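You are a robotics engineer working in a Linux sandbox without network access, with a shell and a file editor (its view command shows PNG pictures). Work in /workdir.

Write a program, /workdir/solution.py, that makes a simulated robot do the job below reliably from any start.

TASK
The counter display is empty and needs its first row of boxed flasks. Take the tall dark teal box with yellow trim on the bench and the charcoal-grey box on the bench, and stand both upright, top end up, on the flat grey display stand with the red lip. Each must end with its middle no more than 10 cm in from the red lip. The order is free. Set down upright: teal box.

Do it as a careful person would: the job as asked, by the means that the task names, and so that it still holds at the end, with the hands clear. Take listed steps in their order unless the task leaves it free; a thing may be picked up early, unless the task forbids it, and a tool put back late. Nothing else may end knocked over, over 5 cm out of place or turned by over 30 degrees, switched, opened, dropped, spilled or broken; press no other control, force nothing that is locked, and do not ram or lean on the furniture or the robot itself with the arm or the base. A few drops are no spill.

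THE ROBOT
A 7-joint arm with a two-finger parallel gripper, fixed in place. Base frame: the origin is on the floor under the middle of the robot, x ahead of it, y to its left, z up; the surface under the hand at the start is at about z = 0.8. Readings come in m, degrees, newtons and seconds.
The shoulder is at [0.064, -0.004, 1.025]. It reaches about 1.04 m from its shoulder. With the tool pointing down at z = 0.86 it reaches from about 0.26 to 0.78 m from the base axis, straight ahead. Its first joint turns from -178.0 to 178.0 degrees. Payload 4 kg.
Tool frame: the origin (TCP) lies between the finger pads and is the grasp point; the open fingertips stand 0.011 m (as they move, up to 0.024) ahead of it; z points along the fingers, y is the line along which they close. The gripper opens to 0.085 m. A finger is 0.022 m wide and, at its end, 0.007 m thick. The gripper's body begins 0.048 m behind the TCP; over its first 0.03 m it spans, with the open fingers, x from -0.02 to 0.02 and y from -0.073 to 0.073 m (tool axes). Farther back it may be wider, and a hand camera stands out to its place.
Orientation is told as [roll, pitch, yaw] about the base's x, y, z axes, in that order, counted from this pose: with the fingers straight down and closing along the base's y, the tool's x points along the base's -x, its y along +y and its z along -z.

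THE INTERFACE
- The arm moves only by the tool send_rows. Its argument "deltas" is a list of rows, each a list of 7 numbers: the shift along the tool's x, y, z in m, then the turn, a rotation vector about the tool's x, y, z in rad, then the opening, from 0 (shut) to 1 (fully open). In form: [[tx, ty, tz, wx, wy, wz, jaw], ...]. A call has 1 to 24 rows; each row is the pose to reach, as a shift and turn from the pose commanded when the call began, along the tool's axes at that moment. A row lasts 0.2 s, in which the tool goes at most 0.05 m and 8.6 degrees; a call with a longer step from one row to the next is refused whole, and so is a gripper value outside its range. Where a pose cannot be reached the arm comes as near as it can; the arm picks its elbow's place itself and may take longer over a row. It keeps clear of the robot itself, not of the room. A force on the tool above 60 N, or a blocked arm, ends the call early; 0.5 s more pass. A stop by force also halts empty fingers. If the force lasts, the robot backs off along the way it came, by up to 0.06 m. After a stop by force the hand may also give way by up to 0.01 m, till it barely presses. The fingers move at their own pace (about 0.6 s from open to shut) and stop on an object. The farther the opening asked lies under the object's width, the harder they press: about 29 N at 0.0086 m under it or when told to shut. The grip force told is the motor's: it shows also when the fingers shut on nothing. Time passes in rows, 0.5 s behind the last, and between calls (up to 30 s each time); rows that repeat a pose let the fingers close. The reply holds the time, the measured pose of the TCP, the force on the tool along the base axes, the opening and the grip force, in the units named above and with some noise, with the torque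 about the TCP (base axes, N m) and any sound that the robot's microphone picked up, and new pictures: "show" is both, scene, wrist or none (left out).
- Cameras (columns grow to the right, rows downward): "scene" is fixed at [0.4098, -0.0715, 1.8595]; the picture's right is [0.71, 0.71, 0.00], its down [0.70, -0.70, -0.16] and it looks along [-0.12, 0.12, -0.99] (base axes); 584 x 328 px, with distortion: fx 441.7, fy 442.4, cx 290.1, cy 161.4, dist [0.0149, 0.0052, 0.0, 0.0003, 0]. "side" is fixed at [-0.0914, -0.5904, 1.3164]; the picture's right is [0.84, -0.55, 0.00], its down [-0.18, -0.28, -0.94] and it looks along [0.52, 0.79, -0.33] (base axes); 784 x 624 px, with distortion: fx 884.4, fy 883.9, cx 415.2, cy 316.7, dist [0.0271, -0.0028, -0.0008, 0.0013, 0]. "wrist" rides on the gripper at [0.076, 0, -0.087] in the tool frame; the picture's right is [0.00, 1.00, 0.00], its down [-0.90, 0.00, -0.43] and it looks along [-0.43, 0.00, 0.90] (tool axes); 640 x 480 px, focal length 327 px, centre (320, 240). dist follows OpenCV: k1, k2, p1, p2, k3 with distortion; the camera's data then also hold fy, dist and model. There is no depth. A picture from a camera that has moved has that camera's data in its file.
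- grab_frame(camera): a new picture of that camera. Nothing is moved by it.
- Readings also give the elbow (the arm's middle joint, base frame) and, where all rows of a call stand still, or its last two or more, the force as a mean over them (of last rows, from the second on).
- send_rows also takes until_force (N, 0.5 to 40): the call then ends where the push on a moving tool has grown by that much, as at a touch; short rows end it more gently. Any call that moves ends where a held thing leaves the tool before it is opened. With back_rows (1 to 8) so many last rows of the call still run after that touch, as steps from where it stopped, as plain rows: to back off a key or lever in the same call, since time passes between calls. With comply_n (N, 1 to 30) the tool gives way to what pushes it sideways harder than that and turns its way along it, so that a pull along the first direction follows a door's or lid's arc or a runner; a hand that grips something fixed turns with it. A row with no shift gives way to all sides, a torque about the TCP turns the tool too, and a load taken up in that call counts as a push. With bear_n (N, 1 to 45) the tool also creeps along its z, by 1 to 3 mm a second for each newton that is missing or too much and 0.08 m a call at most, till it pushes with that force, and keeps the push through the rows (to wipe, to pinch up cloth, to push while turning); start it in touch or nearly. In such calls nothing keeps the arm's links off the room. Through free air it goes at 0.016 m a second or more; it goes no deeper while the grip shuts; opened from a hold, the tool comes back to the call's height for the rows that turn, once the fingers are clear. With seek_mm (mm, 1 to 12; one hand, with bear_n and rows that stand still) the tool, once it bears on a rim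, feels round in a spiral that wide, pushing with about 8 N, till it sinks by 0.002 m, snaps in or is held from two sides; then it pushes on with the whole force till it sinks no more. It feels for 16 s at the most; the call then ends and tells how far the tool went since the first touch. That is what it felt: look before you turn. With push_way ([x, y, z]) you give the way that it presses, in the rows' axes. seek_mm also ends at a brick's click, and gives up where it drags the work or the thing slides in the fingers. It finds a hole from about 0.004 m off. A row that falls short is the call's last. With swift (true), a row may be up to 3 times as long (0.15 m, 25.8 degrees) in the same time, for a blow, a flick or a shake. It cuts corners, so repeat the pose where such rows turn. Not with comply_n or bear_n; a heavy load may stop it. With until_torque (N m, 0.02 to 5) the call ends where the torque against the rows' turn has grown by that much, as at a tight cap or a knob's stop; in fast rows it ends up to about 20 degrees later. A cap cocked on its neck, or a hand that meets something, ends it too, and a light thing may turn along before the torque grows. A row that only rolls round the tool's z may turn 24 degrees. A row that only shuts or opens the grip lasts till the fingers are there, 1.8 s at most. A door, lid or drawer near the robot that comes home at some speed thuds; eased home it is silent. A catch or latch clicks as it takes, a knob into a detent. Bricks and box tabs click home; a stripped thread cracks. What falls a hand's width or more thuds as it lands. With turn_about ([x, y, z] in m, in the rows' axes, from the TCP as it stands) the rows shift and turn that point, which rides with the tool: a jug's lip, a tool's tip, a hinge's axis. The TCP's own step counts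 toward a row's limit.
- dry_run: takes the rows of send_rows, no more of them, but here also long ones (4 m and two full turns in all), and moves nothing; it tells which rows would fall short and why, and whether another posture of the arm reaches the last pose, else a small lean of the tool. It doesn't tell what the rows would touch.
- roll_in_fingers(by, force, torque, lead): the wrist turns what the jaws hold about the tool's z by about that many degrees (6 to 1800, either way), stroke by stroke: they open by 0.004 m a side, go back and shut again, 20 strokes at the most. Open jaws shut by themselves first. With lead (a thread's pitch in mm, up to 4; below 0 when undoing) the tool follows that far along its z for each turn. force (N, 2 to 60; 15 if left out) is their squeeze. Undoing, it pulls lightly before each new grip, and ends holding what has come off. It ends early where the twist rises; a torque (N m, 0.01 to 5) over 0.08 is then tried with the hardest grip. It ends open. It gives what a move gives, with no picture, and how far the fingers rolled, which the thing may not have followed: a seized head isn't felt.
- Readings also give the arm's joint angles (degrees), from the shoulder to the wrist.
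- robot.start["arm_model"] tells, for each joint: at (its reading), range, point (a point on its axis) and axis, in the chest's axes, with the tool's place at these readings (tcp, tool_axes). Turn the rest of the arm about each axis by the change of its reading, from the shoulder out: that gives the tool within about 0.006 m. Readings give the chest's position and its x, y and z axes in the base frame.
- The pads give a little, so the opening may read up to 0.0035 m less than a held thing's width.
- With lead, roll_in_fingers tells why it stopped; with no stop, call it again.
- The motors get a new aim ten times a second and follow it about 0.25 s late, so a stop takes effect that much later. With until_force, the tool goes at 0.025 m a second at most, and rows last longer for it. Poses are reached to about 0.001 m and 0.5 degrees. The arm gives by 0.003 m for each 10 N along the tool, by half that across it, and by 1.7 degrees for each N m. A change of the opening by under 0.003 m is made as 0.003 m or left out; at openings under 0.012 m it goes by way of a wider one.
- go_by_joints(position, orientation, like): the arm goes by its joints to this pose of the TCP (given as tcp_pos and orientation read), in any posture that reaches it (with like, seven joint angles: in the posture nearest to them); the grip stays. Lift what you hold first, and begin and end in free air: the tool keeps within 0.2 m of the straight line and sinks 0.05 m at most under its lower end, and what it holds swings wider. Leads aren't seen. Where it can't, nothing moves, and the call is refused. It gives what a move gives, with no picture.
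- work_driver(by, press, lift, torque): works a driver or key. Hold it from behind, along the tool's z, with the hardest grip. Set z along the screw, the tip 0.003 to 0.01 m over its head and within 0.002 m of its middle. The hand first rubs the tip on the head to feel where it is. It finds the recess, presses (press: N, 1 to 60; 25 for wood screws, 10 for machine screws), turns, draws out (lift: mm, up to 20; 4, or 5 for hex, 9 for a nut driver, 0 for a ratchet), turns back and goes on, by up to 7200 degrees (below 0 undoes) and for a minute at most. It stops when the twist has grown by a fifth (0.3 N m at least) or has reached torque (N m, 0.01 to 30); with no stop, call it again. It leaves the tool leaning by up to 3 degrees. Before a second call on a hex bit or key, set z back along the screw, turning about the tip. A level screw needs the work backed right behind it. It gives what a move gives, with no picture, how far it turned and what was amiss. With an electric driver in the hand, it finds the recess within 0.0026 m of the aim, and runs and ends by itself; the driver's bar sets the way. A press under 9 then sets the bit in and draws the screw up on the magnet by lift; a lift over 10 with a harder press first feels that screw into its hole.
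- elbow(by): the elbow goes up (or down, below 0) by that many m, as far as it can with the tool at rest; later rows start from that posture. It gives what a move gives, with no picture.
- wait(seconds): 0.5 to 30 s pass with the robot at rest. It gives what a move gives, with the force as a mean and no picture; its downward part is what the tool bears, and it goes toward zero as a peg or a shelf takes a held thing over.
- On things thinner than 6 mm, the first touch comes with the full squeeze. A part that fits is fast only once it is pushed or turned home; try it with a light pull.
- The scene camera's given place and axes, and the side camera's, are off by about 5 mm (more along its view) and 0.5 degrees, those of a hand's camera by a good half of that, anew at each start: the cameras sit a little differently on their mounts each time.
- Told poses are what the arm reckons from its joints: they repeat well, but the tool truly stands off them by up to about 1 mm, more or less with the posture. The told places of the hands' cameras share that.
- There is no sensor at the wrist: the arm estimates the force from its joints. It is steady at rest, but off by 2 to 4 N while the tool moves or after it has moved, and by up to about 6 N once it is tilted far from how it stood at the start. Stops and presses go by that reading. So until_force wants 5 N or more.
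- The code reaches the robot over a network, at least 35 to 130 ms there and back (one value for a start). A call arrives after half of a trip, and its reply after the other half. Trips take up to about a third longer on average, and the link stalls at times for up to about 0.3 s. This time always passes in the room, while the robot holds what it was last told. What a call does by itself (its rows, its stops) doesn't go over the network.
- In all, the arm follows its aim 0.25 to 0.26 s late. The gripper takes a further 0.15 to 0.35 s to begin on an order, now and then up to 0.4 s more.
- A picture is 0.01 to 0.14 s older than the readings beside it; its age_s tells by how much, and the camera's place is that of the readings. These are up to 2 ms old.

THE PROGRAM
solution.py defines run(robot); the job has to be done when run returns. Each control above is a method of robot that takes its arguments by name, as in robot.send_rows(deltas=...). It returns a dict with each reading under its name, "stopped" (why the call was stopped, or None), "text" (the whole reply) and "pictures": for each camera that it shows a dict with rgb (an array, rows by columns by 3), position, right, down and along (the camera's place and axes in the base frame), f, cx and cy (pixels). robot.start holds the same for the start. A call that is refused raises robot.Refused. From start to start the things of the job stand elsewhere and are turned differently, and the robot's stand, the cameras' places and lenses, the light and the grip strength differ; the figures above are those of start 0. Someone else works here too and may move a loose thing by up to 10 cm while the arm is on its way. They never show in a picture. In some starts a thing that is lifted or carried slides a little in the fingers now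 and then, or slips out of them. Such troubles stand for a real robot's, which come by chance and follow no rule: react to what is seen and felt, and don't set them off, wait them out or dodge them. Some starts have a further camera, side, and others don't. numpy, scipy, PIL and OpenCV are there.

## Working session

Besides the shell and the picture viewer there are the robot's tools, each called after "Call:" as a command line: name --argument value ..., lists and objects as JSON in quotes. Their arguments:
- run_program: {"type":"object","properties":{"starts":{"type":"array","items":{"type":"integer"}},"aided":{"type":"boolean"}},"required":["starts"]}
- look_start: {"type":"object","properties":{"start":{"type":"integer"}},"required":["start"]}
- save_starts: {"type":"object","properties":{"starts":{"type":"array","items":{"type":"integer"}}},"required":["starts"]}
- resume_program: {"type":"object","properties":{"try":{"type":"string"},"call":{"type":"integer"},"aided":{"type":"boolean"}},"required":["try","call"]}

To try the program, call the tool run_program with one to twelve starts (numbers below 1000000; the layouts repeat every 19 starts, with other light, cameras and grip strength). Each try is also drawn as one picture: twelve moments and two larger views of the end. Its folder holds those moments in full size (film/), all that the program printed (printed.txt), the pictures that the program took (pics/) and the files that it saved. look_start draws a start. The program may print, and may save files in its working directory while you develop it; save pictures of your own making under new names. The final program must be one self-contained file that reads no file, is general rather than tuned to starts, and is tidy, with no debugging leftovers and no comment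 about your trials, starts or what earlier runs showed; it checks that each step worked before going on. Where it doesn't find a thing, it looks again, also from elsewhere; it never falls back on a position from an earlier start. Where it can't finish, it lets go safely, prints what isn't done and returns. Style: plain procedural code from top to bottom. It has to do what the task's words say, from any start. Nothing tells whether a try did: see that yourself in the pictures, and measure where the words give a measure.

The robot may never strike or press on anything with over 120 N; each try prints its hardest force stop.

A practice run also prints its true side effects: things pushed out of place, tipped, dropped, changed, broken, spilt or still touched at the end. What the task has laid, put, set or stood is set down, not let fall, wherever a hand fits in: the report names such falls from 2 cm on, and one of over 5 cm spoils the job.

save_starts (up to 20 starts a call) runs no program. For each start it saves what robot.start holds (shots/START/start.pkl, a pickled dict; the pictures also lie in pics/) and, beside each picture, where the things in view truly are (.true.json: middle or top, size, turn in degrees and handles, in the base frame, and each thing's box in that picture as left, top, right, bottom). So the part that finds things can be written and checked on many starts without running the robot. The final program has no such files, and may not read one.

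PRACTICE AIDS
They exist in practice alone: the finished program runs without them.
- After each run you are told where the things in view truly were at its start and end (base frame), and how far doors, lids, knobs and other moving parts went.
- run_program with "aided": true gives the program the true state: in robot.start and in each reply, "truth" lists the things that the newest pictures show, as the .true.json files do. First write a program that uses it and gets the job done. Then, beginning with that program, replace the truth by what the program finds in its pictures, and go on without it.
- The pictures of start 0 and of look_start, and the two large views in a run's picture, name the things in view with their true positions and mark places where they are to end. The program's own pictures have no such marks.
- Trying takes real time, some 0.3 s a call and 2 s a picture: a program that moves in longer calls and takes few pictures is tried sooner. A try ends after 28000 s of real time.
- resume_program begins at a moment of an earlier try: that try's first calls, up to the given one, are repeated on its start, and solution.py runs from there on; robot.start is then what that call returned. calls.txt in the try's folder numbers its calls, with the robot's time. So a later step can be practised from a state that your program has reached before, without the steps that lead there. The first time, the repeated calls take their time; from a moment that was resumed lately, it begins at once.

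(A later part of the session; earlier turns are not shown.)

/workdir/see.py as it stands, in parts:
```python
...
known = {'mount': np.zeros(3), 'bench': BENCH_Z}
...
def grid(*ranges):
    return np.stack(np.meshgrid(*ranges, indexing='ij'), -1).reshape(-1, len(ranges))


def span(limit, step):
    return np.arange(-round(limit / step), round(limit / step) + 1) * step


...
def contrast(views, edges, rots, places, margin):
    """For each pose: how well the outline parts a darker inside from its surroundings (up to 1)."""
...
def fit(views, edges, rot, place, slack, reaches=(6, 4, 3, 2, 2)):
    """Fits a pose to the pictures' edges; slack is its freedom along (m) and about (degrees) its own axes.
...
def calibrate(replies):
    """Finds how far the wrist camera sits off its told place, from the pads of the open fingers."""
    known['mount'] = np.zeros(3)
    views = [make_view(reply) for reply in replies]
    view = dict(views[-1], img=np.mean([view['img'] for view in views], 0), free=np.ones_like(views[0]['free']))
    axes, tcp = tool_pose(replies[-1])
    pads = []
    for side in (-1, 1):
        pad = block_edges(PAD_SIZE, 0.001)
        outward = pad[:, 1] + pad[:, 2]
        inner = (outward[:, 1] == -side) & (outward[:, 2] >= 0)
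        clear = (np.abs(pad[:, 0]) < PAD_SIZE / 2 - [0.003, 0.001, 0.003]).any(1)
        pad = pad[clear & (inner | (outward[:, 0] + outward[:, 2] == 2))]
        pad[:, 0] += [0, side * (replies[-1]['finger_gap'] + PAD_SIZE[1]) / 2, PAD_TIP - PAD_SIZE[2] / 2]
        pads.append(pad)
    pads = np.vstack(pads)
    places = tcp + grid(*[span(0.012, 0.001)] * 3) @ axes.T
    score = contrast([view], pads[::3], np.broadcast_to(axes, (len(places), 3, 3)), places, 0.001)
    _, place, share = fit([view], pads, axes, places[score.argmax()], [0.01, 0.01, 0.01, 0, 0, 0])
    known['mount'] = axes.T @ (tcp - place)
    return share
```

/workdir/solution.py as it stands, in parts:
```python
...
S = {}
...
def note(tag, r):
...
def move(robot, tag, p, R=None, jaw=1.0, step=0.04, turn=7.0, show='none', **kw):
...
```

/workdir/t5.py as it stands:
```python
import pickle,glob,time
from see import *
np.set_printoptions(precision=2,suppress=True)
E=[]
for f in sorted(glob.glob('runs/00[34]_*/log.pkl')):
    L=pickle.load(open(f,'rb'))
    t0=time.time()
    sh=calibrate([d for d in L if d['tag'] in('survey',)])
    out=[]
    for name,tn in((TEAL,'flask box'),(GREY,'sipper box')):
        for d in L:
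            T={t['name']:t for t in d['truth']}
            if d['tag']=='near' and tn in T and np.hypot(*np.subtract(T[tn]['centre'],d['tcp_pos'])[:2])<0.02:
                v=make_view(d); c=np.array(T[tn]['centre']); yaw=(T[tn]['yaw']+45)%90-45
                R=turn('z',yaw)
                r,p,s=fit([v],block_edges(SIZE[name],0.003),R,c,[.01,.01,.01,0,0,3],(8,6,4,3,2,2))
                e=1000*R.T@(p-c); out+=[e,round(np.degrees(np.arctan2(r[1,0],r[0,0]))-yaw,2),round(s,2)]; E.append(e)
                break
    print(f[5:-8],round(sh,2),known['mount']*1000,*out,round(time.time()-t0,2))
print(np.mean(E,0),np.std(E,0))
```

```bash
cd /workdir && cat solution.py && cat wm.py sh.py t6.py
```

```text
import pickle
import numpy as np
from scipy.spatial.transform import Rotation as Rot
np.set_printoptions(precision=4, suppress=True)
S = {}
LOG = []
T = {}
OUT = []

def tool_axes(heading, tilt):
    return (Rot.from_euler('z', heading, degrees=True) * Rot.from_euler('y', -tilt, degrees=True)).as_matrix() @ np.diag([1., -1, -1])

def pose(r):
    return np.array(r['tcp_pos']), Rot.from_euler('xyz', r['orientation'], degrees=True).as_matrix() @ np.diag([-1., 1, -1])

def note(tag, r):
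    S['r'] = r
    if r['stopped'] or 'cmd' not in S:
        S['cmd'] = pose(r)
    for t in r.get('truth') or []:
        T[t['name']] = t
    extra = [l for l in r['text'].split('\n') if l.split(':')[0] not in ('time_s','tcp_pos','orientation','wrist_force','moment','finger_gap','grip_force','joint angles','elbow','chest position','chest axes',"joints allow a turn about the tool's z of")]
    OUT.append(' '.join(map(str, [tag, r['time_s'], r['tcp_pos'], 'err', np.round(1000 * (pose(r)[0] - S['cmd'][0]), 1), r['orientation'], 'F', r['wrist_force'], 'gap', r['finger_gap'], r['grip_force'], np.round(r['joint angles']).astype(int), extra,
        [(T[n]['centre'], T[n]['yaw'], T[n]['tilt']) for n in ('flask box', 'sipper box') if n in T] if r.get('pictures') else ''])))
    if r.get('pictures'):
        LOG.append(dict(r, tag=tag))
    return r

def move(robot, tag, p, R=None, jaw=1.0, step=0.04, turn=7.0, show='none', **kw):
    while True:
        p0, R0 = S['cmd']
        R1 = R0 if R is None else R
        d = R0.T @ (np.array(p) - p0)
        w = Rot.from_matrix(R0.T @ R1).as_rotvec()
        n = max(1, int(np.ceil(max(np.linalg.norm(d) / step, np.degrees(np.linalg.norm(w)) / turn))))
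        rows = [[*(d * k / n), *(w * k / n), jaw] for k in range(1, min(n, 24) + 1)]
        S['cmd'] = (p0 + R0 @ rows[-1][:3], R0 @ Rot.from_rotvec(rows[-1][3:6]).as_matrix())
        r = note(tag, robot.send_rows(deltas=rows, show=show if n <= 24 else 'none', **kw))
        if n <= 24 or r['stopped']:
            return r

def run(robot):
    try:
        job(robot)
    finally:
        pickle.dump(LOG, open('log.pkl', 'wb'))
        open('out.txt', 'w').write('\n'.join(OUT) + '\n')

def job(robot):
    r = note('start', robot.start)
    p, R = pose(r)
    move(robot, 'up', [p[0], p[1], 1.25])
    R = tool_axes(0, 25)
    e = Rot.from_matrix(R @ np.diag([-1., 1, -1])).as_euler('xyz', degrees=True)
    S['cmd'] = (np.array([0.43, -0.1, 1.33]), R)
    r = note('joints', robot.go_by_joints(position=[0.43, -0.1, 1.33], orientation=list(e), like=[-12, 0, 0, 60, 0, 95, 12]))
    move(robot, 'survey', [0.43, -0.1, 1.33], R, show='both')
    move(robot, 'survey', [0.43, 0.2, 1.33], R, show='both')
    for name, dy in (('flask box', 0.09), ('sipper box', -0.09)):
      for attempt in range(3):
        for k in range(3):
            b = T[name]
            c = np.array(b['centre']); top = b['foot_top_z'][1]; wd = b['size'][0]
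            if b['tilt'] > 3: return
            h = (b['yaw'] + 45) % 90 - 45
            R = tool_axes(h, TILT)
            c[:2] += 0.006 * np.array([np.cos(np.radians(h)), np.sin(np.radians(h))])
            move(robot, 'over', [c[0], c[1], 1.20], R, show='wrist')
            if np.linalg.norm(np.subtract(T[name]['centre'], b['centre'])) > 0.002: continue
            move(robot, 'near', [c[0], c[1], top + 0.03], R, show='wrist')
            if np.linalg.norm(np.subtract(T[name]['centre'], b['centre'])) < 0.002: break
            move(robot, 'up', [c[0], c[1], 1.20], R)
        st = T['front of the counter display stand']['top']
        move(robot, 'down', [c[0], c[1], top - 0.026], R, step=0.01, until_force=8)
        jaw = (wd - 0.009) / 0.085
        r = move(robot, 'grip', S['cmd'][0], jaw=jaw)
        r = move(robot, 'grip', S['cmd'][0], jaw=jaw, show='wrist')
        z = r['tcp_pos'][2]; off = z - T[name]['centre'][2]; z -= top - 0.8 - b['size'][2]
        R1 = tool_axes(0, TILT)
        ok = True
        for tag, p, RR, step in (('lift', [c[0], c[1], r['tcp_pos'][2] + 0.012], R, 0.015), ('carry', [st[0] - 0.105, st[1] + dy, z + 0.012], R1, 0.02),
                     ('rise', [st[0] - 0.105, st[1] + dy, z + 0.044], R1, 0.02), ('cross', [st[0] + 0.022, st[1] + dy, z + 0.044], R1, 0.03)):
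            r = move(robot, tag, p, RR, jaw=jaw, step=step, show='wrist')
            if r['stopped'] or r['grip_force'] < 3 or r['tcp_pos'][2] - T[name]['centre'][2] > off + 0.006:
                ok = False
                for k in range(2):
                    r = move(robot, 'lost', S['cmd'][0], jaw=jaw, show='wrist')
                break
        p = S['cmd'][0]
        if r['grip_force'] > 3:
            r = move(robot, 'lower', p - [0, 0, 0.05], jaw=jaw, step=0.004, until_force=6)
        r = move(robot, 'open', S['cmd'][0])
        move(robot, 'away', [p[0], p[1], 1.17], step=0.02, show='wrist')
        if ok: break
    move(robot, 'end', [0.58, st[1], 1.30], R1, show='wrist')
TILT = 25
import pickle,sys,numpy as np,cv2
L=pickle.load(open(sys.argv[1]+'/log.pkl','rb')); cam=sys.argv[2]; W=int(sys.argv[3]); nc=int(sys.argv[4])
sel=list(map(int,sys.argv[5:]))
ims=[]
for i,d in enumerate(L):
    if cam not in d['pictures'] or (sel and i not in sel): continue
    im=d['pictures'][cam]['rgb'][:,:,::-1]
    im=cv2.resize(im,(W,int(W*im.shape[0]/im.shape[1])),interpolation=cv2.INTER_AREA).copy()
    im=(255*(im/255)**0.75).astype(np.uint8)
    cv2.putText(im,f"{i} {d['tag']} {d['time_s']}",(5,22),0,0.7,(0,255,255),2)
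    ims.append(im)
while len(ims)%nc: ims.append(ims[0]*0)
cv2.imwrite('v/a.png',np.vstack([np.hstack(ims[i:i+nc]) for i in range(0,len(ims),nc)]))
import sys,re
for l in open(sys.argv[1]+'/out.txt'):
    if re.match('(start|up|joints|survey|over|near|down|open|end)',l): continue
    l=re.sub(r"err \[.*?\] \[.*?\] ","",l); l=re.sub(r"\[[ \-\d]+\] \[","[",l); l=re.sub(r"'mean force.*?\]'","",l); l=re.sub(r"; the commanded pose.*?(got|one)","",l); l=l.replace('the force on the tool changed by as much as was asked','force')
    print(l.rstrip())
import pickle,glob,time
import see
from see import *
ims=[]
of=see.fit
def spy(views,edges,rot,place,*a):
    r=of(views,edges,rot,place,*a)
    v=views[0]; k=3
    im=cv2.resize(np.clip(v['img']*200,0,255).astype(np.uint8)[270:440,120:520,::-1],None,fx=k,fy=k,interpolation=cv2.INTER_CUBIC)
    for pl,col in((place,(0,0,255)),(r[1],(0,255,0))):
        w=outline_weights(v,edges,rot[None],pl[None])[0]
        for p in project(v,edges[w>0,0]@rot.T+pl): cv2.circle(im,(int((p[0]-120+.5)*k),int((p[1]-270+.5)*k)),1,col,-1)
    ims.append(im); return r
see.fit=spy
for f in ['003_start10','003_start7','004_start18']:
    L=pickle.load(open(f'runs/{f}/log.pkl','rb'))
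    calibrate([d for d in L if d['tag'] in('survey',)])
cv2.imwrite('v/a.png',np.vstack(ims))
```

```bash
cd /workdir && python t6.py && python t5.py
```

```text
003_start0 0.86 [1.65 3.6  4.7 ] [-1.49  0.02  0.76] -0.29 0.77 [-1.4  -0.51 -1.88] -0.27 0.55 0.26
003_start1 0.86 [-1.98  5.01  5.61] [-0.94  0.42  1.19] 0.07 0.83 [-0.37  0.09 -1.45] -0.14 0.83 0.24
003_start10 0.68 [ 0.09 -1.98  6.75] [ 0.19  0.18 -2.61] -0.05 0.82 [ 1.16  0.12 -4.74] -0.15 0.84 0.23
003_start11 0.86 [-1.53  0.16  4.66] [-0.87 -0.21  1.09] -0.05 0.81 [-0.91 -0.48 -0.31] -0.15 0.87 0.24
003_start12 0.86 [-2.7   0.61  2.21] [-2.03 -0.51 -0.83] 0.05 0.81 [-1.14  0.34 -3.86] -0.07 0.83 0.23
003_start3 0.85 [-1.75  2.38 -4.07] [-1.06  0.6   0.44] 0.32 0.82 [-0.45 -0.1  -1.93] 0.65 0.86 0.24
003_start4 0.86 [-2.23  2.41  2.17] [-2.37  0.4   0.46] 0.09 0.75 [-0.83 -1.07 -1.59] 0.0 0.75 0.22
003_start5 0.67 [-1.62 -1.32  4.79] [ 0.36  0.45 -1.82] 0.14 0.8 0.2
003_start6 0.86 [-3.2   1.63  0.9 ] [-0.57 -0.32  0.2 ] 0.0 0.79 [-0.26 -0.57 -2.08] -0.46 0.83 0.23
003_start7 0.65 [-4.59  3.06  7.72] [-0.61 -0.31 -5.05] 0.27 0.82 [ 0.83 -0.12 -6.55] -0.03 0.88 0.22
003_start8 0.85 [ 2.74 -3.21 -5.1 ] [-1.82  0.22  2.05] 0.16 0.84 [-1.23  0.58  0.05] 0.16 0.82 0.22
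003_start9 0.86 [-1.3  -1.12 -1.37] [-1.57 -0.13  1.44] 0.06 0.79 [-0.2  -0.37 -1.42] -0.45 0.86 0.22
004_start1 0.86 [-2.04  5.01  5.57] [-0.97 -0.16  1.3 ] -0.03 0.84 [-0.72  0.19 -1.71] -0.04 0.83 0.23
004_start10 0.86 [ 0.08 -1.44  3.66] [-0.98 -0.32  0.25] -0.1 0.84 [-0.53 -0.44 -2.33] -0.24 0.65 0.23
004_start13 0.86 [-0.12  1.38 -1.03] [-0.77  0.28  0.4 ] 0.17 0.79 [-0.62  0.29 -1.33] -0.15 0.64 0.21
004_start14 0.86 [-0.32 -4.57 -2.52] [-1.52 -0.19  0.1 ] -0.16 0.81 [-1.21  0.1  -2.31] 0.34 0.79 0.22
004_start15 0.9 [-0.15  0.51  5.73] [-1.04  0.04  0.6 ] 0.07 0.79 [-1.34 -0.21 -2.49] 0.59 0.68 0.22
004_start16 0.85 [ 2.78 -0.42 -3.33] [-1.14  0.48  0.01] 0.23 0.82 [ 0.12  0.34 -2.33] 0.04 0.69 0.22
004_start17 0.86 [ 3.13  0.9  -0.92] [-0.63  0.57  0.61] 0.22 0.76 [ 0.07  0.26 -2.  ] -0.09 0.63 0.22
004_start18 0.72 [ 3.26 -0.98 -0.5 ] [-0.91 -0.21 -1.09] -0.49 0.64 [-0.17 -0.79 -2.63] -0.09 0.79 0.22
004_start5 0.86 [-1.69 -1.52  1.97] [-0.76  0.71  0.63] 0.15 0.81 [-0.12  0.42 -1.53] 0.42 0.81 0.23
004_start6 0.86 [-3.15  1.6   0.93] [-0.75 -0.04  0.54] -0.02 0.84 [-0.14 -0.5  -2.29] -0.48 0.85 0.19
004_start9 0.86 [-1.31 -1.38 -1.22] [-1.7   0.21  2.41] 0.04 0.79 [-0.68  0.1  -0.38] -0.42 0.86 0.2
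[-0.76 -0.   -0.98] [0.69 0.4  1.87]
```

View /workdir/v/a.png

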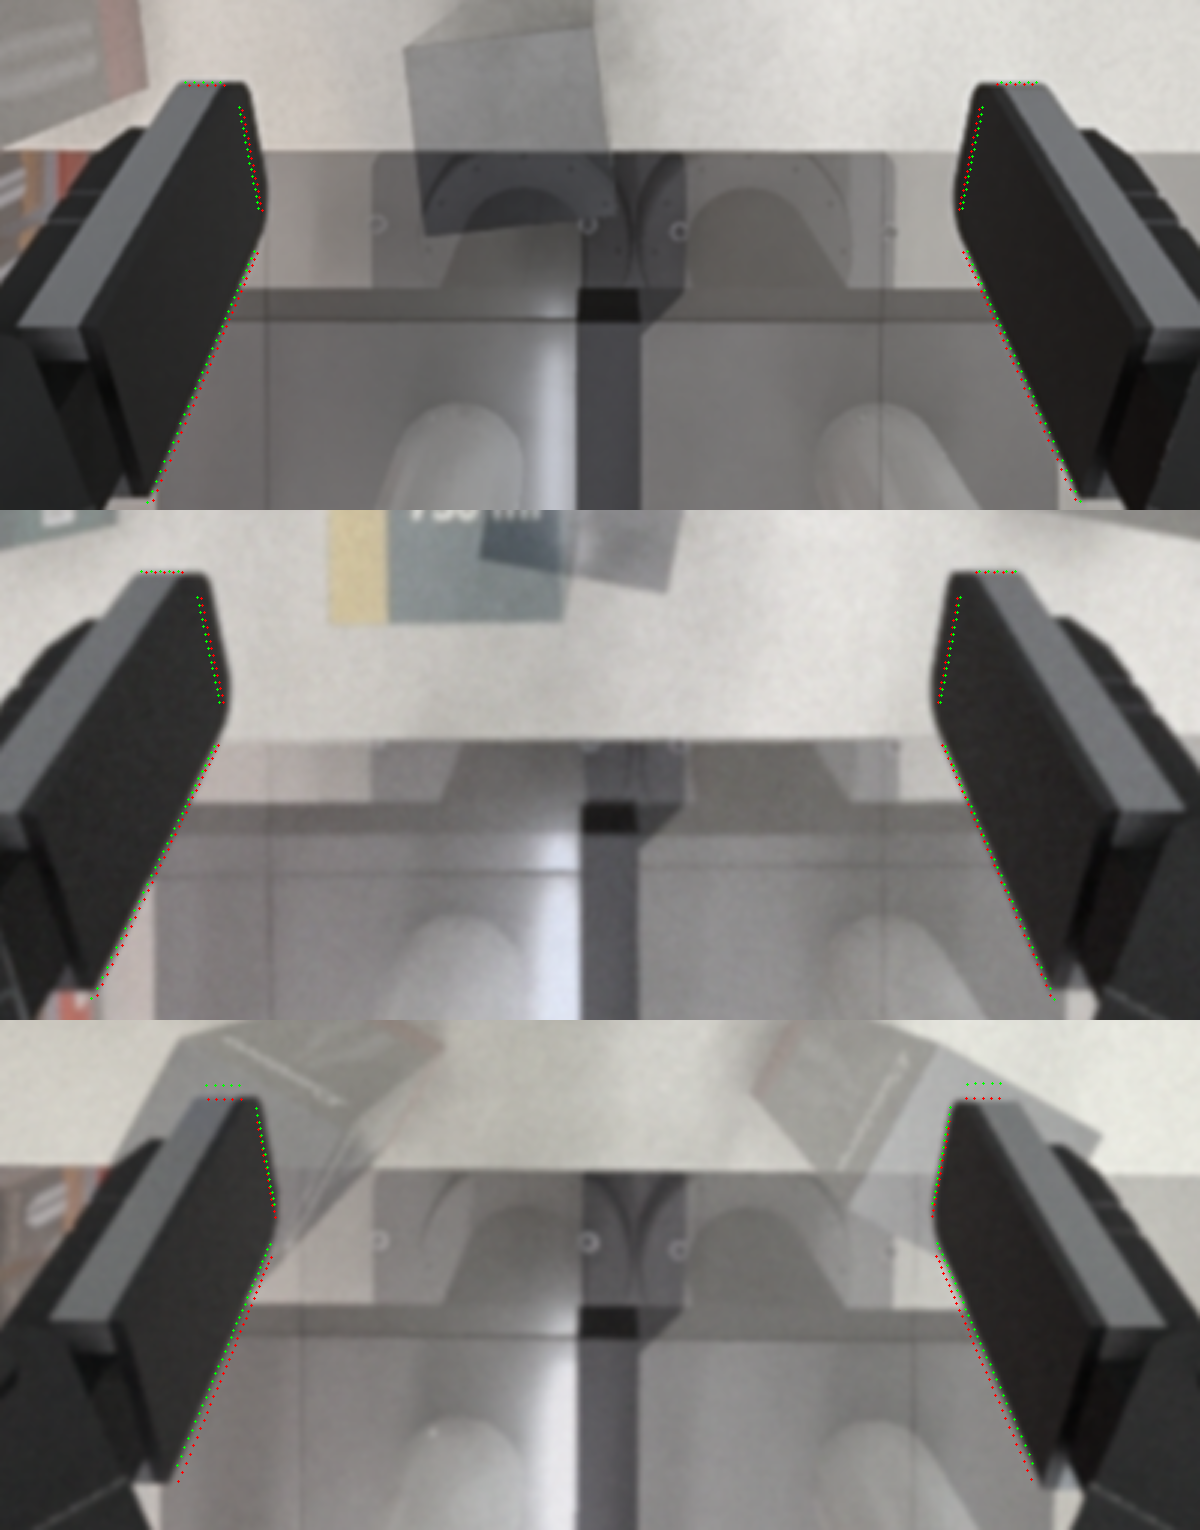

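```bash
cd /workdir && python - <<'E'
import re
s=open('see.py').read()
old=s[s.index("    places = tcp + grid(*[span(0.012"):]
new='''    fits = []
    for depth in span(0.012, 0.003):
        places = tcp + grid(span(0.014, 0.001), span(0.014, 0.001), [depth]) @ axes.T
        score = contrast([view], pads[::3], np.broadcast_to(axes, (len(places), 3, 3)), places, 0.001)
        fits.append(fit([view], pads, axes, places[score.argmax()], [0.01, 0.01, 0.01, 0, 0, 0], (4, 3, 2, 2)))
    _, place, share = max(fits, key=lambda result: result[2])
    known['mount'] = axes.T @ (tcp - place)
    return share
'''
open('see.py','w').write(s.replace(old,new))
E
python t5.py
```

```text
003_start0 0.86 [1.65 3.6  4.68] [-1.49  0.01  0.77] -0.3 0.78 [-1.41 -0.51 -1.86] -0.27 0.55 0.14
003_start1 0.86 [-1.98  5.01  5.61] [-0.94  0.42  1.19] 0.07 0.83 [-0.37  0.09 -1.44] -0.14 0.83 0.14
003_start10 0.86 [ 0.1  -2.    3.24] [-1.3   0.21  0.57] -0.05 0.82 [-0.33  0.13 -1.57] -0.15 0.84 0.13
003_start11 0.86 [-1.53  0.16  4.66] [-0.87 -0.21  1.09] -0.05 0.81 [-0.91 -0.48 -0.31] -0.15 0.87 0.13
003_start12 0.86 [-2.7   0.61  2.22] [-2.03 -0.51 -0.84] 0.04 0.81 [-1.14  0.33 -3.85] -0.08 0.83 0.13
003_start3 0.85 [-1.75  2.38 -4.06] [-1.06  0.61  0.43] 0.32 0.82 [-0.44 -0.1  -1.94] 0.65 0.86 0.13
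003_start4 0.86 [-2.23  2.41  2.18] [-2.37  0.4   0.45] 0.09 0.75 [-0.83 -1.06 -1.6 ] 0.0 0.75 0.13
003_start5 0.86 [-1.64 -1.28  1.66] [-0.98  0.41  1.  ] 0.14 0.8 0.12
003_start6 0.86 [-3.2   1.63  0.9 ] [-0.57 -0.32  0.2 ] 0.0 0.79 [-0.26 -0.57 -2.08] -0.46 0.83 0.13
003_start7 0.86 [-4.59  3.08  3.9 ] [-2.24 -0.32 -1.59] 0.27 0.82 [-0.8  -0.12 -3.11] -0.02 0.88 0.13
003_start8 0.85 [ 2.74 -3.2  -5.07] [-1.81  0.22  2.02] 0.16 0.84 [-1.21  0.58  0.02] 0.16 0.82 0.13
003_start9 0.86 [-1.3  -1.12 -1.38] [-1.57 -0.13  1.44] 0.06 0.79 [-0.2  -0.37 -1.42] -0.45 0.86 0.13
004_start1 0.86 [-2.04  5.01  5.57] [-0.97 -0.16  1.3 ] -0.03 0.84 [-0.73  0.19 -1.71] -0.04 0.83 0.13
004_start10 0.86 [ 0.08 -1.44  3.66] [-0.98 -0.32  0.25] -0.1 0.84 [-0.53 -0.44 -2.33] -0.25 0.65 0.13
004_start13 0.86 [-0.12  1.38 -1.03] [-0.77  0.28  0.4 ] 0.17 0.79 [-0.62  0.3  -1.33] -0.15 0.64 0.13
004_start14 0.86 [-0.32 -4.57 -2.52] [-1.52 -0.19  0.1 ] -0.16 0.81 [-1.21  0.1  -2.31] 0.34 0.79 0.14
004_start15 0.9 [-0.15  0.51  5.73] [-1.04  0.04  0.6 ] 0.07 0.79 [-1.34 -0.21 -2.49] 0.59 0.68 0.13
004_start16 0.85 [ 2.78 -0.42 -3.33] [-1.14  0.48  0.01] 0.23 0.82 [ 0.12  0.34 -2.33] 0.04 0.69 0.14
004_start17 0.86 [ 3.13  0.9  -0.91] [-0.62  0.57  0.6 ] 0.22 0.76 [ 0.07  0.26 -2.  ] -0.09 0.63 0.13
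004_start18 0.72 [ 3.26 -0.98 -0.5 ] [-0.91 -0.21 -1.09] -0.49 0.64 [-0.17 -0.79 -2.62] -0.09 0.79 0.14
004_start5 0.86 [-1.69 -1.52  1.97] [-0.76  0.71  0.63] 0.15 0.81 [-0.12  0.42 -1.53] 0.42 0.81 0.14
004_start6 0.86 [-3.15  1.6   0.93] [-0.75 -0.04  0.54] -0.02 0.84 [-0.14 -0.49 -2.3 ] -0.47 0.85 0.13
004_start9 0.86 [-1.31 -1.38 -1.22] [-1.7   0.21  2.41] 0.04 0.79 [-0.68  0.1  -0.38] -0.42 0.86 0.14
[-0.93 -0.   -0.62] [0.57 0.4  1.48]
```

```bash
cd /workdir && cp solution.py exp_aided.py && python - <<'E'
s=open('exp_aided.py').read()
a=s.index("    S['cmd'] = (np.array([0.43, -0.1, 1.33]), R)")
s=s[:a]+'''    S['cmd'] = (np.array([0.36, 0.24, 1.33]), R)
    r = note('joints', robot.go_by_joints(position=[0.36, 0.24, 1.33], orientation=list(e), like=[34, 0, 0, 60, 0, 95, -34]))
    for p in ([0.36,0.24,1.33],[0.55,0.08,1.33],[0.36,-0.12,1.33]):
        move(robot, 'survey', p, R, show='wrist')
'''
open('solution.py','w').write(s)
E
grep -h "^start\|^joints\|^survey" runs/003_start0/out.txt runs/003_start5/out.txt | cut -c1-220; grep -h "^start" runs/00[34]*/out.txt | cut -c1-160
```

```text
start 0.0 [0.3295, 0.3203, 1.0843] err [0. 0. 0.] [0.0, 0.0, 0.0] F [0.0, 0.0, 0.0] gap 0.0852 0.2 [ 49  15  -1  82   0  83 130] [] [([0.43, 0.2, 0.953], -90.0, 0), ([0.291, -0.09, 0.93], -135.0, 0)]
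joints 7.9 [0.4302, -0.1001, 1.3301] err [ 0.2 -0.1  0.1] [0.0, 25.0, 180.0] F [2.1, 1.8, -0.3] gap 0.0852 0.1 [-4 -2 18 60 -9 98 19] [] 
survey 8.6 [0.4303, -0.0999, 1.3302] err [0.3 0.1 0.2] [0.0, 25.0, -180.0] F [2.0, 1.9, -0.1] gap 0.0852 0.0 [-4 -2 18 60 -9 98 19] ['mean force: [2.04, 1.85, -0.21]'] [([0.43, 0.2, 0.953], -90.0, 0), ([0.291, -0.09, 0.9
survey 11.6 [0.4298, 0.1988, 1.3304] err [-0.2 -1.2  0.4] [0.0, 25.0, -180.0] F [2.1, 1.5, -1.7] gap 0.0852 0.0 [ 26   7 -17  51  19 103 -35] [] [([0.43, 0.2, 0.953], -90.0, 0), ([0.291, -0.09, 0.93], -135.0, 0)]
start 0.0 [0.4654, 0.1947, 1.1482] err [0. 0. 0.] [0.0, 0.0, 0.0] F [0.0, 0.0, 0.0] gap 0.0853 0.0 [  8  22 -29  64  10  97 146] [] [([0.48, 0.2, 0.953], -90.0, 0), ([0.37, -0.176, 0.93], 170.0, 0)]
joints 8.9 [0.4299, -0.1001, 1.3303] err [-0.1 -0.1  0.3] [0.0, 25.0, 179.9] F [-0.5, -0.8, -0.9] gap 0.0853 0.0 [-11  -2  11  60  -9  98  19] [] 
survey 9.7 [0.4298, -0.1, 1.3305] err [-0.2  0.   0.5] [0.1, 25.0, 179.9] F [-0.4, -0.9, -0.9] gap 0.0853 0.1 [-11  -2  11  60  -9  98  19] ['mean force: [-0.39, -0.9, -0.93]'] [([0.48, 0.2, 0.953], -90.0, 0), ([0.37, -0
survey 12.6 [0.4302, 0.1996, 1.3302] err [ 0.2 -0.4  0.2] [0.1, 25.0, 179.9] F [1.2, -0.9, -0.7] gap 0.0853 0.0 [ 22   7 -24  51  21 103 -36] [] [([0.48, 0.2, 0.953], -90.0, 0), ([0.37, -0.176, 0.93], 170.0, 0)]
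start 0.0 [0.3295, 0.3203, 1.0843] err [0. 0. 0.] [0.0, 0.0, 0.0] F [0.0, 0.0, 0.0] gap 0.0852 0.2 [ 49  15  -1  82   0  83 130] [] [([0.43, 0.2, 0.953], -90.0,
start 0.0 [0.3879, -0.2466, 1.1066] err [0. 0. 0.] [-0.1, 0.0, 0.0] F [0.0, 0.0, 0.0] gap 0.0853 0.0 [ -21   13   21   81   -5   87 -138] [] [([0.48, 0.25, 0.95
start 0.0 [0.2501, 0.2809, 1.1647] err [0. 0. 0.] [0.0, 0.0, 0.0] F [0.0, 0.0, 0.0] gap 0.0851 0.0 [ 55   4   0  81   0  95 124] [] [([0.48, 0.25, 0.953], -90.0
start 0.0 [0.3574, -0.1178, 1.2003] err [0. 0. 0.] [0.0, 0.0, 0.0] F [0.0, 0.0, 0.0] gap 0.0851 0.1 [  -2    1   21   77    0  102 -158] [] [([0.48, 0.15, 0.953
start 0.0 [0.3106, 0.2107, 1.1128] err [0. 0. 0.] [-0.1, 0.2, -0.1] F [0.0, 0.0, 0.0] gap 0.0851 0.1 [ 34   2  -6  92   0  86 140] [] [([0.43, 0.2, 0.953], -90.
start 0.0 [0.3432, 0.1542, 1.1553] err [0. 0. 0.] [0.0, 0.0, 0.0] F [0.0, 0.0, 0.0] gap 0.0851 0.1 [ 16   2 -13  85   0  94 151] [] [([0.48, 0.2, 0.953], -90.0,
start 0.0 [0.2115, 0.3107, 1.1817] err [0. 0. 0.] [0.0, 0.1, 0.0] F [0.0, 0.0, 0.0] gap 0.0853 0.0 [ 64   5   1  77   0  99 116] [] [([0.43, 0.2, 0.953], -90.0,
start 0.0 [0.4654, 0.1947, 1.1482] err [0. 0. 0.] [0.0, 0.0, 0.0] F [0.0, 0.0, 0.0] gap 0.0853 0.0 [  8  22 -29  64  10  97 146] [] [([0.48, 0.2, 0.953], -90.0,
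start 0.0 [0.337, 0.3095, 1.1762] err [0. 0. 0.] [0.0, 0.0, 0.0] F [0.0, 0.0, 0.0] gap 0.0851 0.1 [ 48  14   1  66   0 100 132] [] [([0.43, 0.25, 0.953], -90.0,
start 0.0 [0.3623, 0.1027, 1.1721] err [0. 0. 0.] [0.2, 0.1, 0.1] F [0.0, 0.0, 0.0] gap 0.0852 0.2 [-50  17 -92  81  17  99 141] [] [([0.43, 0.25, 0.953], -90.0
start 0.0 [0.2995, 0.2274, 1.2021] err [0. 0. 0.] [0.1, -0.1, -0.1] F [0.0, 0.0, 0.0] gap 0.0853 0.1 [ 43   3   0  75   0 102 137] [] [([0.43, 0.15, 0.953], -90
start 0.0 [0.4259, 0.1725, 1.1848] err [0. 0. 0.] [0.0, 0.0, -0.1] F [0.0, 0.0, 0.0] gap 0.0853 0.0 [  6  15 -28  65   7 101 148] [] [([0.53, 0.15, 0.953], -90.
start 0.0 [0.3879, -0.2466, 1.1066] err [0. 0. 0.] [-0.1, 0.0, 0.0] F [0.0, 0.0, 0.0] gap 0.0853 0.0 [ -21   13   21   81   -5   87 -138] [] [([0.48, 0.25, 0.95
start 0.0 [0.2501, 0.2809, 1.1647] err [0. 0. 0.] [0.0, 0.0, 0.0] F [0.0, 0.0, 0.0] gap 0.0851 0.0 [ 55   4   0  81   0  95 124] [] [([0.48, 0.25, 0.953], -90.0
start 0.0 [0.374, -0.2454, 1.1682] err [0. 0. 0.] [0.0, 0.0, 0.0] F [0.0, 0.0, 0.0] gap 0.0853 0.0 [ -26   12   16   71   -3   98 -138] [] [([0.53, 0.15, 0.953]
start 0.0 [0.4584, 0.0293, 1.1173] err [0. 0. 0.] [0.0, 0.1, 0.0] F [0.0, 0.0, 0.0] gap 0.0852 0.1 [-41  24 -70  79  22  92 154] [] [([0.48, 0.2, 0.953], -90.0,
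start 0.0 [0.2867, -0.2436, 1.1258] err [0. 0. 0.] [0.0, 0.0, 0.0] F [0.0, 0.0, 0.0] gap 0.0851 0.0 [ -47    2    0   89    0   88 -133] [] [([0.53, 0.2, 0.953]
start 0.0 [0.3789, 0.2604, 1.1688] err [0. 0. 0.] [0.0, 0.0, 0.0] F [0.0, 0.0, 0.0] gap 0.0851 0.1 [ 37  14  -2  68   1  98 140] [] [([0.48, 0.15, 0.953], -90.0
start 0.0 [0.3767, -0.0066, 1.2074] err [0. 0. 0.] [0.0, -0.1, -0.1] F [0.0, 0.0, 0.0] gap 0.0853 0.1 [111 -28  69  77  28 111 146] [] [([0.43, 0.2, 0.953], -90
start 0.0 [0.2616, 0.2707, 1.2048] err [0. 0. 0.] [0.1, -0.1, 0.0] F [0.0, 0.0, 0.0] gap 0.0853 0.1 [ 58   4   5  73   0 103 127] [] [([0.48, 0.2, 0.953], -90.0
start 0.0 [0.4654, 0.1947, 1.1482] err [0. 0. 0.] [0.0, 0.0, 0.0] F [0.0, 0.0, 0.0] gap 0.0853 0.0 [  8  22 -29  64  10  97 146] [] [([0.48, 0.2, 0.953], -90.0,
start 0.0 [0.337, 0.3095, 1.1762] err [0. 0. 0.] [0.0, 0.0, 0.0] F [0.0, 0.0, 0.0] gap 0.0851 0.1 [ 48  14   1  66   0 100 132] [] [([0.43, 0.25, 0.953], -90.0,
start 0.0 [0.4259, 0.1725, 1.1848] err [0. 0. 0.] [0.0, 0.0, -0.1] F [0.0, 0.0, 0.0] gap 0.0853 0.0 [  6  15 -28  65   7 101 148] [] [([0.53, 0.15, 0.953], -90.
```

```bash
cd /workdir && python - <<'E'
s=open('solution.py').read()
s=s.replace("np.array([0.36, 0.24, 1.33])","np.array([0.36, -0.12, 1.33])").replace("position=[0.36, 0.24, 1.33]","position=[0.36, -0.12, 1.33]").replace("[34, 0, 0, 60, 0, 95, -34]","[-15, 0, 0, 60, 0, 95, 15]")
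s=s.replace("([0.36,0.24,1.33],[0.55,0.08,1.33],[0.36,-0.12,1.33])","([0.36,-0.12,1.33],[0.55,0.08,1.33],[0.36,0.24,1.33])")
s+="TILT=25\n"
open('solution.py','w').write(s)
E
tail -12 solution.py
```

```text
def job(robot):
    r = note('start', robot.start)
    p, R = pose(r)
    move(robot, 'up', [p[0], p[1], 1.25])
    R = tool_axes(0, 25)
    e = Rot.from_matrix(R @ np.diag([-1., 1, -1])).as_euler('xyz', degrees=True)
    S['cmd'] = (np.array([0.36, -0.12, 1.33]), R)
    r = note('joints', robot.go_by_joints(position=[0.36, -0.12, 1.33], orientation=list(e), like=[-15, 0, 0, 60, 0, 95, 15]))
    for p in ([0.36,-0.12,1.33],[0.55,0.08,1.33],[0.36,0.24,1.33]):
        move(robot, 'survey', p, R, show='wrist')
TILT=25
```

Call:
run_program --starts '[95,96,97,98,99,100,101,102,103,104,105,106]' --aided true

```text
start 95: the program ran to its end; ended at 16 s after 5 calls; force stops 0; side effects: none; picture: runs/005_start95/film.png
truly, at the start (base frame, m): flask box middle [0.43, 0.2, 0.953], turned -90.0 degrees; front of the counter display stand top [0.583, 0.1, 0.821], turned 0.0 degrees; sipper box middle [0.291, -0.09, 0.93], turned -135.0 degrees; middle front flask box lid middle [0.426, 0.2, 1.106], turned to -0.0 degrees (shut 0.0, open 170.0); kitchen scale tare button middle [0.544, -0.3, 0.819], slid to -0.0 (shut 0.0, open 0.002)
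truly, at the end (base frame, m): flask box middle [0.43, 0.2, 0.953], turned -90.0 degrees; front of the counter display stand top [0.583, 0.1, 0.821], turned 0.0 degrees; sipper box middle [0.291, -0.09, 0.93], turned -135.0 degrees; middle front flask box lid middle [0.426, 0.2, 1.106], turned to -0.0 degrees (shut 0.0, open 170.0)
truly, parts that move: middle front flask box lid turns from 0 (shut) to 170 (open) degrees: -0 at the start, -0 to -0 on the way, -0 at the end; kitchen scale tare button slides from 0 (shut) to 2 (open) mm: -0 at the start, -0 to -0 on the way, -0 at the end

start 96: the program ran to its end; ended at 12 s after 5 calls; force stops 0; side effects: none; picture: runs/005_start96/film.png
truly, at the start (base frame, m): flask box middle [0.48, 0.25, 0.953], turned -90.0 degrees; front of the counter display stand top [0.633, 0.15, 0.821], turned 0.0 degrees; sipper box middle [0.335, -0.108, 0.93], turned -177.0 degrees; middle front flask box lid middle [0.476, 0.25, 1.106], turned to -0.0 degrees (shut 0.0, open 170.0)
truly, at the end (base frame, m): flask box middle [0.48, 0.25, 0.953], turned -90.0 degrees; front of the counter display stand top [0.633, 0.15, 0.821], turned 0.0 degrees; sipper box middle [0.335, -0.108, 0.93], turned -177.0 degrees; middle front flask box lid middle [0.476, 0.25, 1.106], turned to -0.0 degrees (shut 0.0, open 170.0)
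truly, parts that move: middle front flask box lid turns from 0 (shut) to 170 (open) degrees: -0 at the start, -0 to -0 on the way, -0 at the end

start 97: the program ran to its end; ended at 14 s after 5 calls; force stops 0; side effects: none; picture: runs/005_start97/film.png
truly, at the start (base frame, m): flask box middle [0.53, 0.25, 0.953], turned -90.0 degrees; front of the counter display stand top [0.683, 0.15, 0.821], turned 0.0 degrees; sipper box middle [0.55, -0.052, 0.93], turned -18.0 degrees; middle front flask box lid middle [0.526, 0.25, 1.106], turned to -0.0 degrees (shut 0.0, open 170.0)
truly, at the end (base frame, m): flask box middle [0.53, 0.25, 0.953], turned -90.0 degrees; front of the counter display stand top [0.683, 0.15, 0.821], turned 0.0 degrees; sipper box middle [0.55, -0.052, 0.93], turned -18.0 degrees; middle front flask box lid middle [0.526, 0.25, 1.106], turned to -0.0 degrees (shut 0.0, open 170.0)
truly, parts that move: middle front flask box lid turns from 0 (shut) to 170 (open) degrees: -0 at the start, -0 to -0 on the way, -0 at the end

start 98: the program ran to its end; ended at 14 s after 5 calls; force stops 0; side effects: none; picture: runs/005_start98/film.png
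truly, at the start (base frame, m): flask box middle [0.48, 0.2, 0.953], turned -90.0 degrees; front of the counter display stand top [0.633, 0.1, 0.821], turned 0.0 degrees; sipper box middle [0.45, -0.128, 0.93], turned -78.0 degrees; middle front flask box lid middle [0.476, 0.2, 1.106], turned to -0.0 degrees (shut 0.0, open 170.0)
truly, at the end (base frame, m): flask box middle [0.48, 0.2, 0.953], turned -90.0 degrees; front of the counter display stand top [0.633, 0.1, 0.821], turned 0.0 degrees; sipper box middle [0.45, -0.128, 0.93], turned -78.0 degrees; middle front flask box lid middle [0.476, 0.2, 1.106], turned to -0.0 degrees (shut 0.0, open 170.0)
truly, parts that move: middle front flask box lid turns from 0 (shut) to 170 (open) degrees: -0 at the start, -0 to -0 on the way, -0 at the end

start 99: the program ran to its end; ended at 14 s after 5 calls; force stops 0; side effects: none; picture: runs/005_start99/film.png
truly, at the start (base frame, m): flask box middle [0.43, 0.2, 0.953], turned -90.0 degrees; front of the counter display stand top [0.583, 0.1, 0.821], turned 0.0 degrees; sipper box middle [0.304, 0.182, 0.93], turned 49.0 degrees; middle front flask box lid middle [0.426, 0.2, 1.106], turned to -0.0 degrees (shut 0.0, open 170.0)
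truly, at the end (base frame, m): flask box middle [0.43, 0.2, 0.953], turned -90.0 degrees; front of the counter display stand top [0.583, 0.1, 0.821], turned 0.0 degrees; sipper box middle [0.304, 0.182, 0.93], turned 49.0 degrees; middle front flask box lid middle [0.426, 0.2, 1.106], turned to -0.0 degrees (shut 0.0, open 170.0)
truly, parts that move: middle front flask box lid turns from 0 (shut) to 170 (open) degrees: -0 at the start, -0 to -0 on the way, -0 at the end

start 100: the program ran to its end; ended at 17 s after 5 calls; force stops 0; side effects: none; picture: runs/005_start100/film.png
truly, at the start (base frame, m): flask box middle [0.48, 0.2, 0.953], turned -90.0 degrees; front of the counter display stand top [0.633, 0.1, 0.821], turned 0.0 degrees; sipper box middle [0.37, -0.176, 0.93], turned 170.0 degrees; middle front flask box lid middle [0.476, 0.2, 1.106], turned to -0.0 degrees (shut 0.0, open 170.0); kitchen scale tare button middle [0.594, -0.3, 0.819], slid to -0.0 (shut 0.0, open 0.002); kitchen scale middle [0.68, -0.245, 0.809], turned -90.0 degrees
truly, at the end (base frame, m): flask box middle [0.48, 0.2, 0.953], turned -90.0 degrees; front of the counter display stand top [0.633, 0.1, 0.821], turned 0.0 degrees; sipper box middle [0.37, -0.176, 0.93], turned 170.0 degrees; middle front flask box lid middle [0.476, 0.2, 1.106], turned to -0.0 degrees (shut 0.0, open 170.0)
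truly, parts that move: middle front flask box lid turns from 0 (shut) to 170 (open) degrees: -0 at the start, -0 to -0 on the way, -0 at the end; kitchen scale tare button slides from 0 (shut) to 2 (open) mm: -0 at the start, -0 to -0 on the way, -0 at the end

start 101: the program ran to its end; ended at 14 s after 5 calls; force stops 0; side effects: none; picture: runs/005_start101/film.png
truly, at the start (base frame, m): flask box middle [0.43, 0.25, 0.953], turned -90.0 degrees; front of the counter display stand top [0.583, 0.15, 0.821], turned 0.0 degrees; sipper box middle [0.395, 0.017, 0.93], turned -26.0 degrees; middle front flask box lid middle [0.426, 0.25, 1.106], turned to -0.0 degrees (shut 0.0, open 170.0); counter display stand middle [0.67, 0.15, 0.836], turned -90.0 degrees; kitchen scale middle [0.63, -0.195, 0.809], turned -90.0 degrees; kitchen scale tare button middle [0.544, -0.25, 0.819], slid to -0.0 (shut 0.0, open 0.002)
truly, at the end (base frame, m): flask box middle [0.43, 0.25, 0.953], turned -90.0 degrees; front of the counter display stand top [0.583, 0.15, 0.821], turned 0.0 degrees; sipper box middle [0.395, 0.017, 0.93], turned -26.0 degrees; middle front flask box lid middle [0.426, 0.25, 1.106], turned to -0.0 degrees (shut 0.0, open 170.0)
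truly, parts that move: middle front flask box lid turns from 0 (shut) to 170 (open) degrees: -0 at the start, -0 to -0 on the way, -0 at the end; kitchen scale tare button slides from 0 (shut) to 2 (open) mm: -0 at the start, -0 to -0 on the way, -0 at the end

start 102: the program ran to its end; ended at 13 s after 5 calls; force stops 0; side effects: none; picture: runs/005_start102/film.png
truly, at the start (base frame, m): flask box middle [0.43, 0.25, 0.953], turned -90.0 degrees; front of the counter display stand top [0.583, 0.15, 0.821], turned 0.0 degrees; sipper box middle [0.434, -0.099, 0.93], turned 79.0 degrees; middle front flask box lid middle [0.426, 0.25, 1.106], turned to -0.0 degrees (shut 0.0, open 170.0)
truly, at the end (base frame, m): flask box middle [0.43, 0.25, 0.953], turned -90.0 degrees; front of the counter display stand top [0.583, 0.15, 0.821], turned 0.0 degrees; sipper box middle [0.434, -0.099, 0.93], turned 79.0 degrees; middle front flask box lid middle [0.426, 0.25, 1.106], turned to -0.0 degrees (shut 0.0, open 170.0)
truly, parts that move: middle front flask box lid turns from 0 (shut) to 170 (open) degrees: -0 at the start, -0 to -0 on the way, -0 at the end

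start 103: the program ran to its end; ended at 14 s after 5 calls; force stops 0; side effects: none; picture: runs/005_start103/film.png
truly, at the start (base frame, m): flask box middle [0.43, 0.15, 0.953], turned -90.0 degrees; front of the counter display stand top [0.583, 0.05, 0.821], turned 0.0 degrees; sipper box middle [0.397, -0.151, 0.93], turned -150.0 degrees; middle front flask box lid middle [0.426, 0.15, 1.106], turned to -0.0 degrees (shut 0.0, open 170.0); flask cap middle [0.715, 0.325, 1.069], turned -90.0 degrees; steel flask middle [0.715, 0.325, 0.939], turned -90.0 degrees
truly, at the end (base frame, m): flask box middle [0.43, 0.15, 0.953], turned -90.0 degrees; front of the counter display stand top [0.583, 0.05, 0.821], turned 0.0 degrees; sipper box middle [0.397, -0.151, 0.93], turned -150.0 degrees; middle front flask box lid middle [0.426, 0.15, 1.106], turned to -0.0 degrees (shut 0.0, open 170.0); flask cap middle [0.715, 0.325, 1.069], turned -90.0 degrees
truly, parts that move: middle front flask box lid turns from 0 (shut) to 170 (open) degrees: -0 at the start, -0 to -0 on the way, -0 at the end

start 104: the program ran to its end; ended at 16 s after 5 calls; force stops 0; side effects: none; picture: runs/005_start104/film.png
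truly, at the start (base frame, m): flask box middle [0.53, 0.15, 0.953], turned -90.0 degrees; front of the counter display stand top [0.683, 0.05, 0.821], turned 0.0 degrees; sipper box middle [0.534, -0.082, 0.93], turned 81.0 degrees
truly, at the end (base frame, m): flask box middle [0.53, 0.15, 0.953], turned -90.0 degrees; front of the counter display stand top [0.683, 0.05, 0.821], turned 0.0 degrees; sipper box middle [0.534, -0.082, 0.93], turned 81.0 degrees; middle front flask box lid middle [0.526, 0.15, 1.106], turned to -0.0 degrees (shut 0.0, open 170.0)
truly, parts that move: middle front flask box lid turns from 0 (shut) to 170 (open) degrees: -0 at the start, -0 to -0 on the way, -0 at the end

start 105: the program ran to its end; ended at 17 s after 5 calls; force stops 0; side effects: none; picture: runs/005_start105/film.png
truly, at the start (base frame, m): flask box middle [0.48, 0.25, 0.953], turned -90.0 degrees; front of the counter display stand top [0.633, 0.15, 0.821], turned 0.0 degrees; sipper box middle [0.374, 0.235, 0.93], turned -173.0 degrees; middle front flask box lid middle [0.476, 0.25, 1.106], turned to -0.0 degrees (shut 0.0, open 170.0)
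truly, at the end (base frame, m): flask box middle [0.48, 0.25, 0.953], turned -90.0 degrees; front of the counter display stand top [0.633, 0.15, 0.821], turned 0.0 degrees; sipper box middle [0.374, 0.235, 0.93], turned -173.0 degrees; middle front flask box lid middle [0.476, 0.25, 1.106], turned to -0.0 degrees (shut 0.0, open 170.0)
truly, parts that move: middle front flask box lid turns from 0 (shut) to 170 (open) degrees: -0 at the start, -0 to -0 on the way, -0 at the end

start 106: the program ran to its end; ended at 17 s after 5 calls; force stops 0; side effects: none; picture: runs/005_start106/film.png
truly, at the start (base frame, m): flask box middle [0.48, 0.15, 0.953], turned -90.0 degrees; front of the counter display stand top [0.633, 0.05, 0.821], turned 0.0 degrees; sipper box middle [0.383, -0.118, 0.93], turned 78.0 degrees; middle front flask box lid middle [0.476, 0.15, 1.106], turned to -0.0 degrees (shut 0.0, open 170.0)
truly, at the end (base frame, m): flask box middle [0.48, 0.15, 0.953], turned -90.0 degrees; front of the counter display stand top [0.633, 0.05, 0.821], turned 0.0 degrees; sipper box middle [0.383, -0.118, 0.93], turned 78.0 degrees; middle front flask box lid middle [0.476, 0.15, 1.106], turned to -0.0 degrees (shut 0.0, open 170.0)
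truly, parts that move: middle front flask box lid turns from 0 (shut) to 170 (open) degrees: -0 at the start, -0 to -0 on the way, -0 at the end
```

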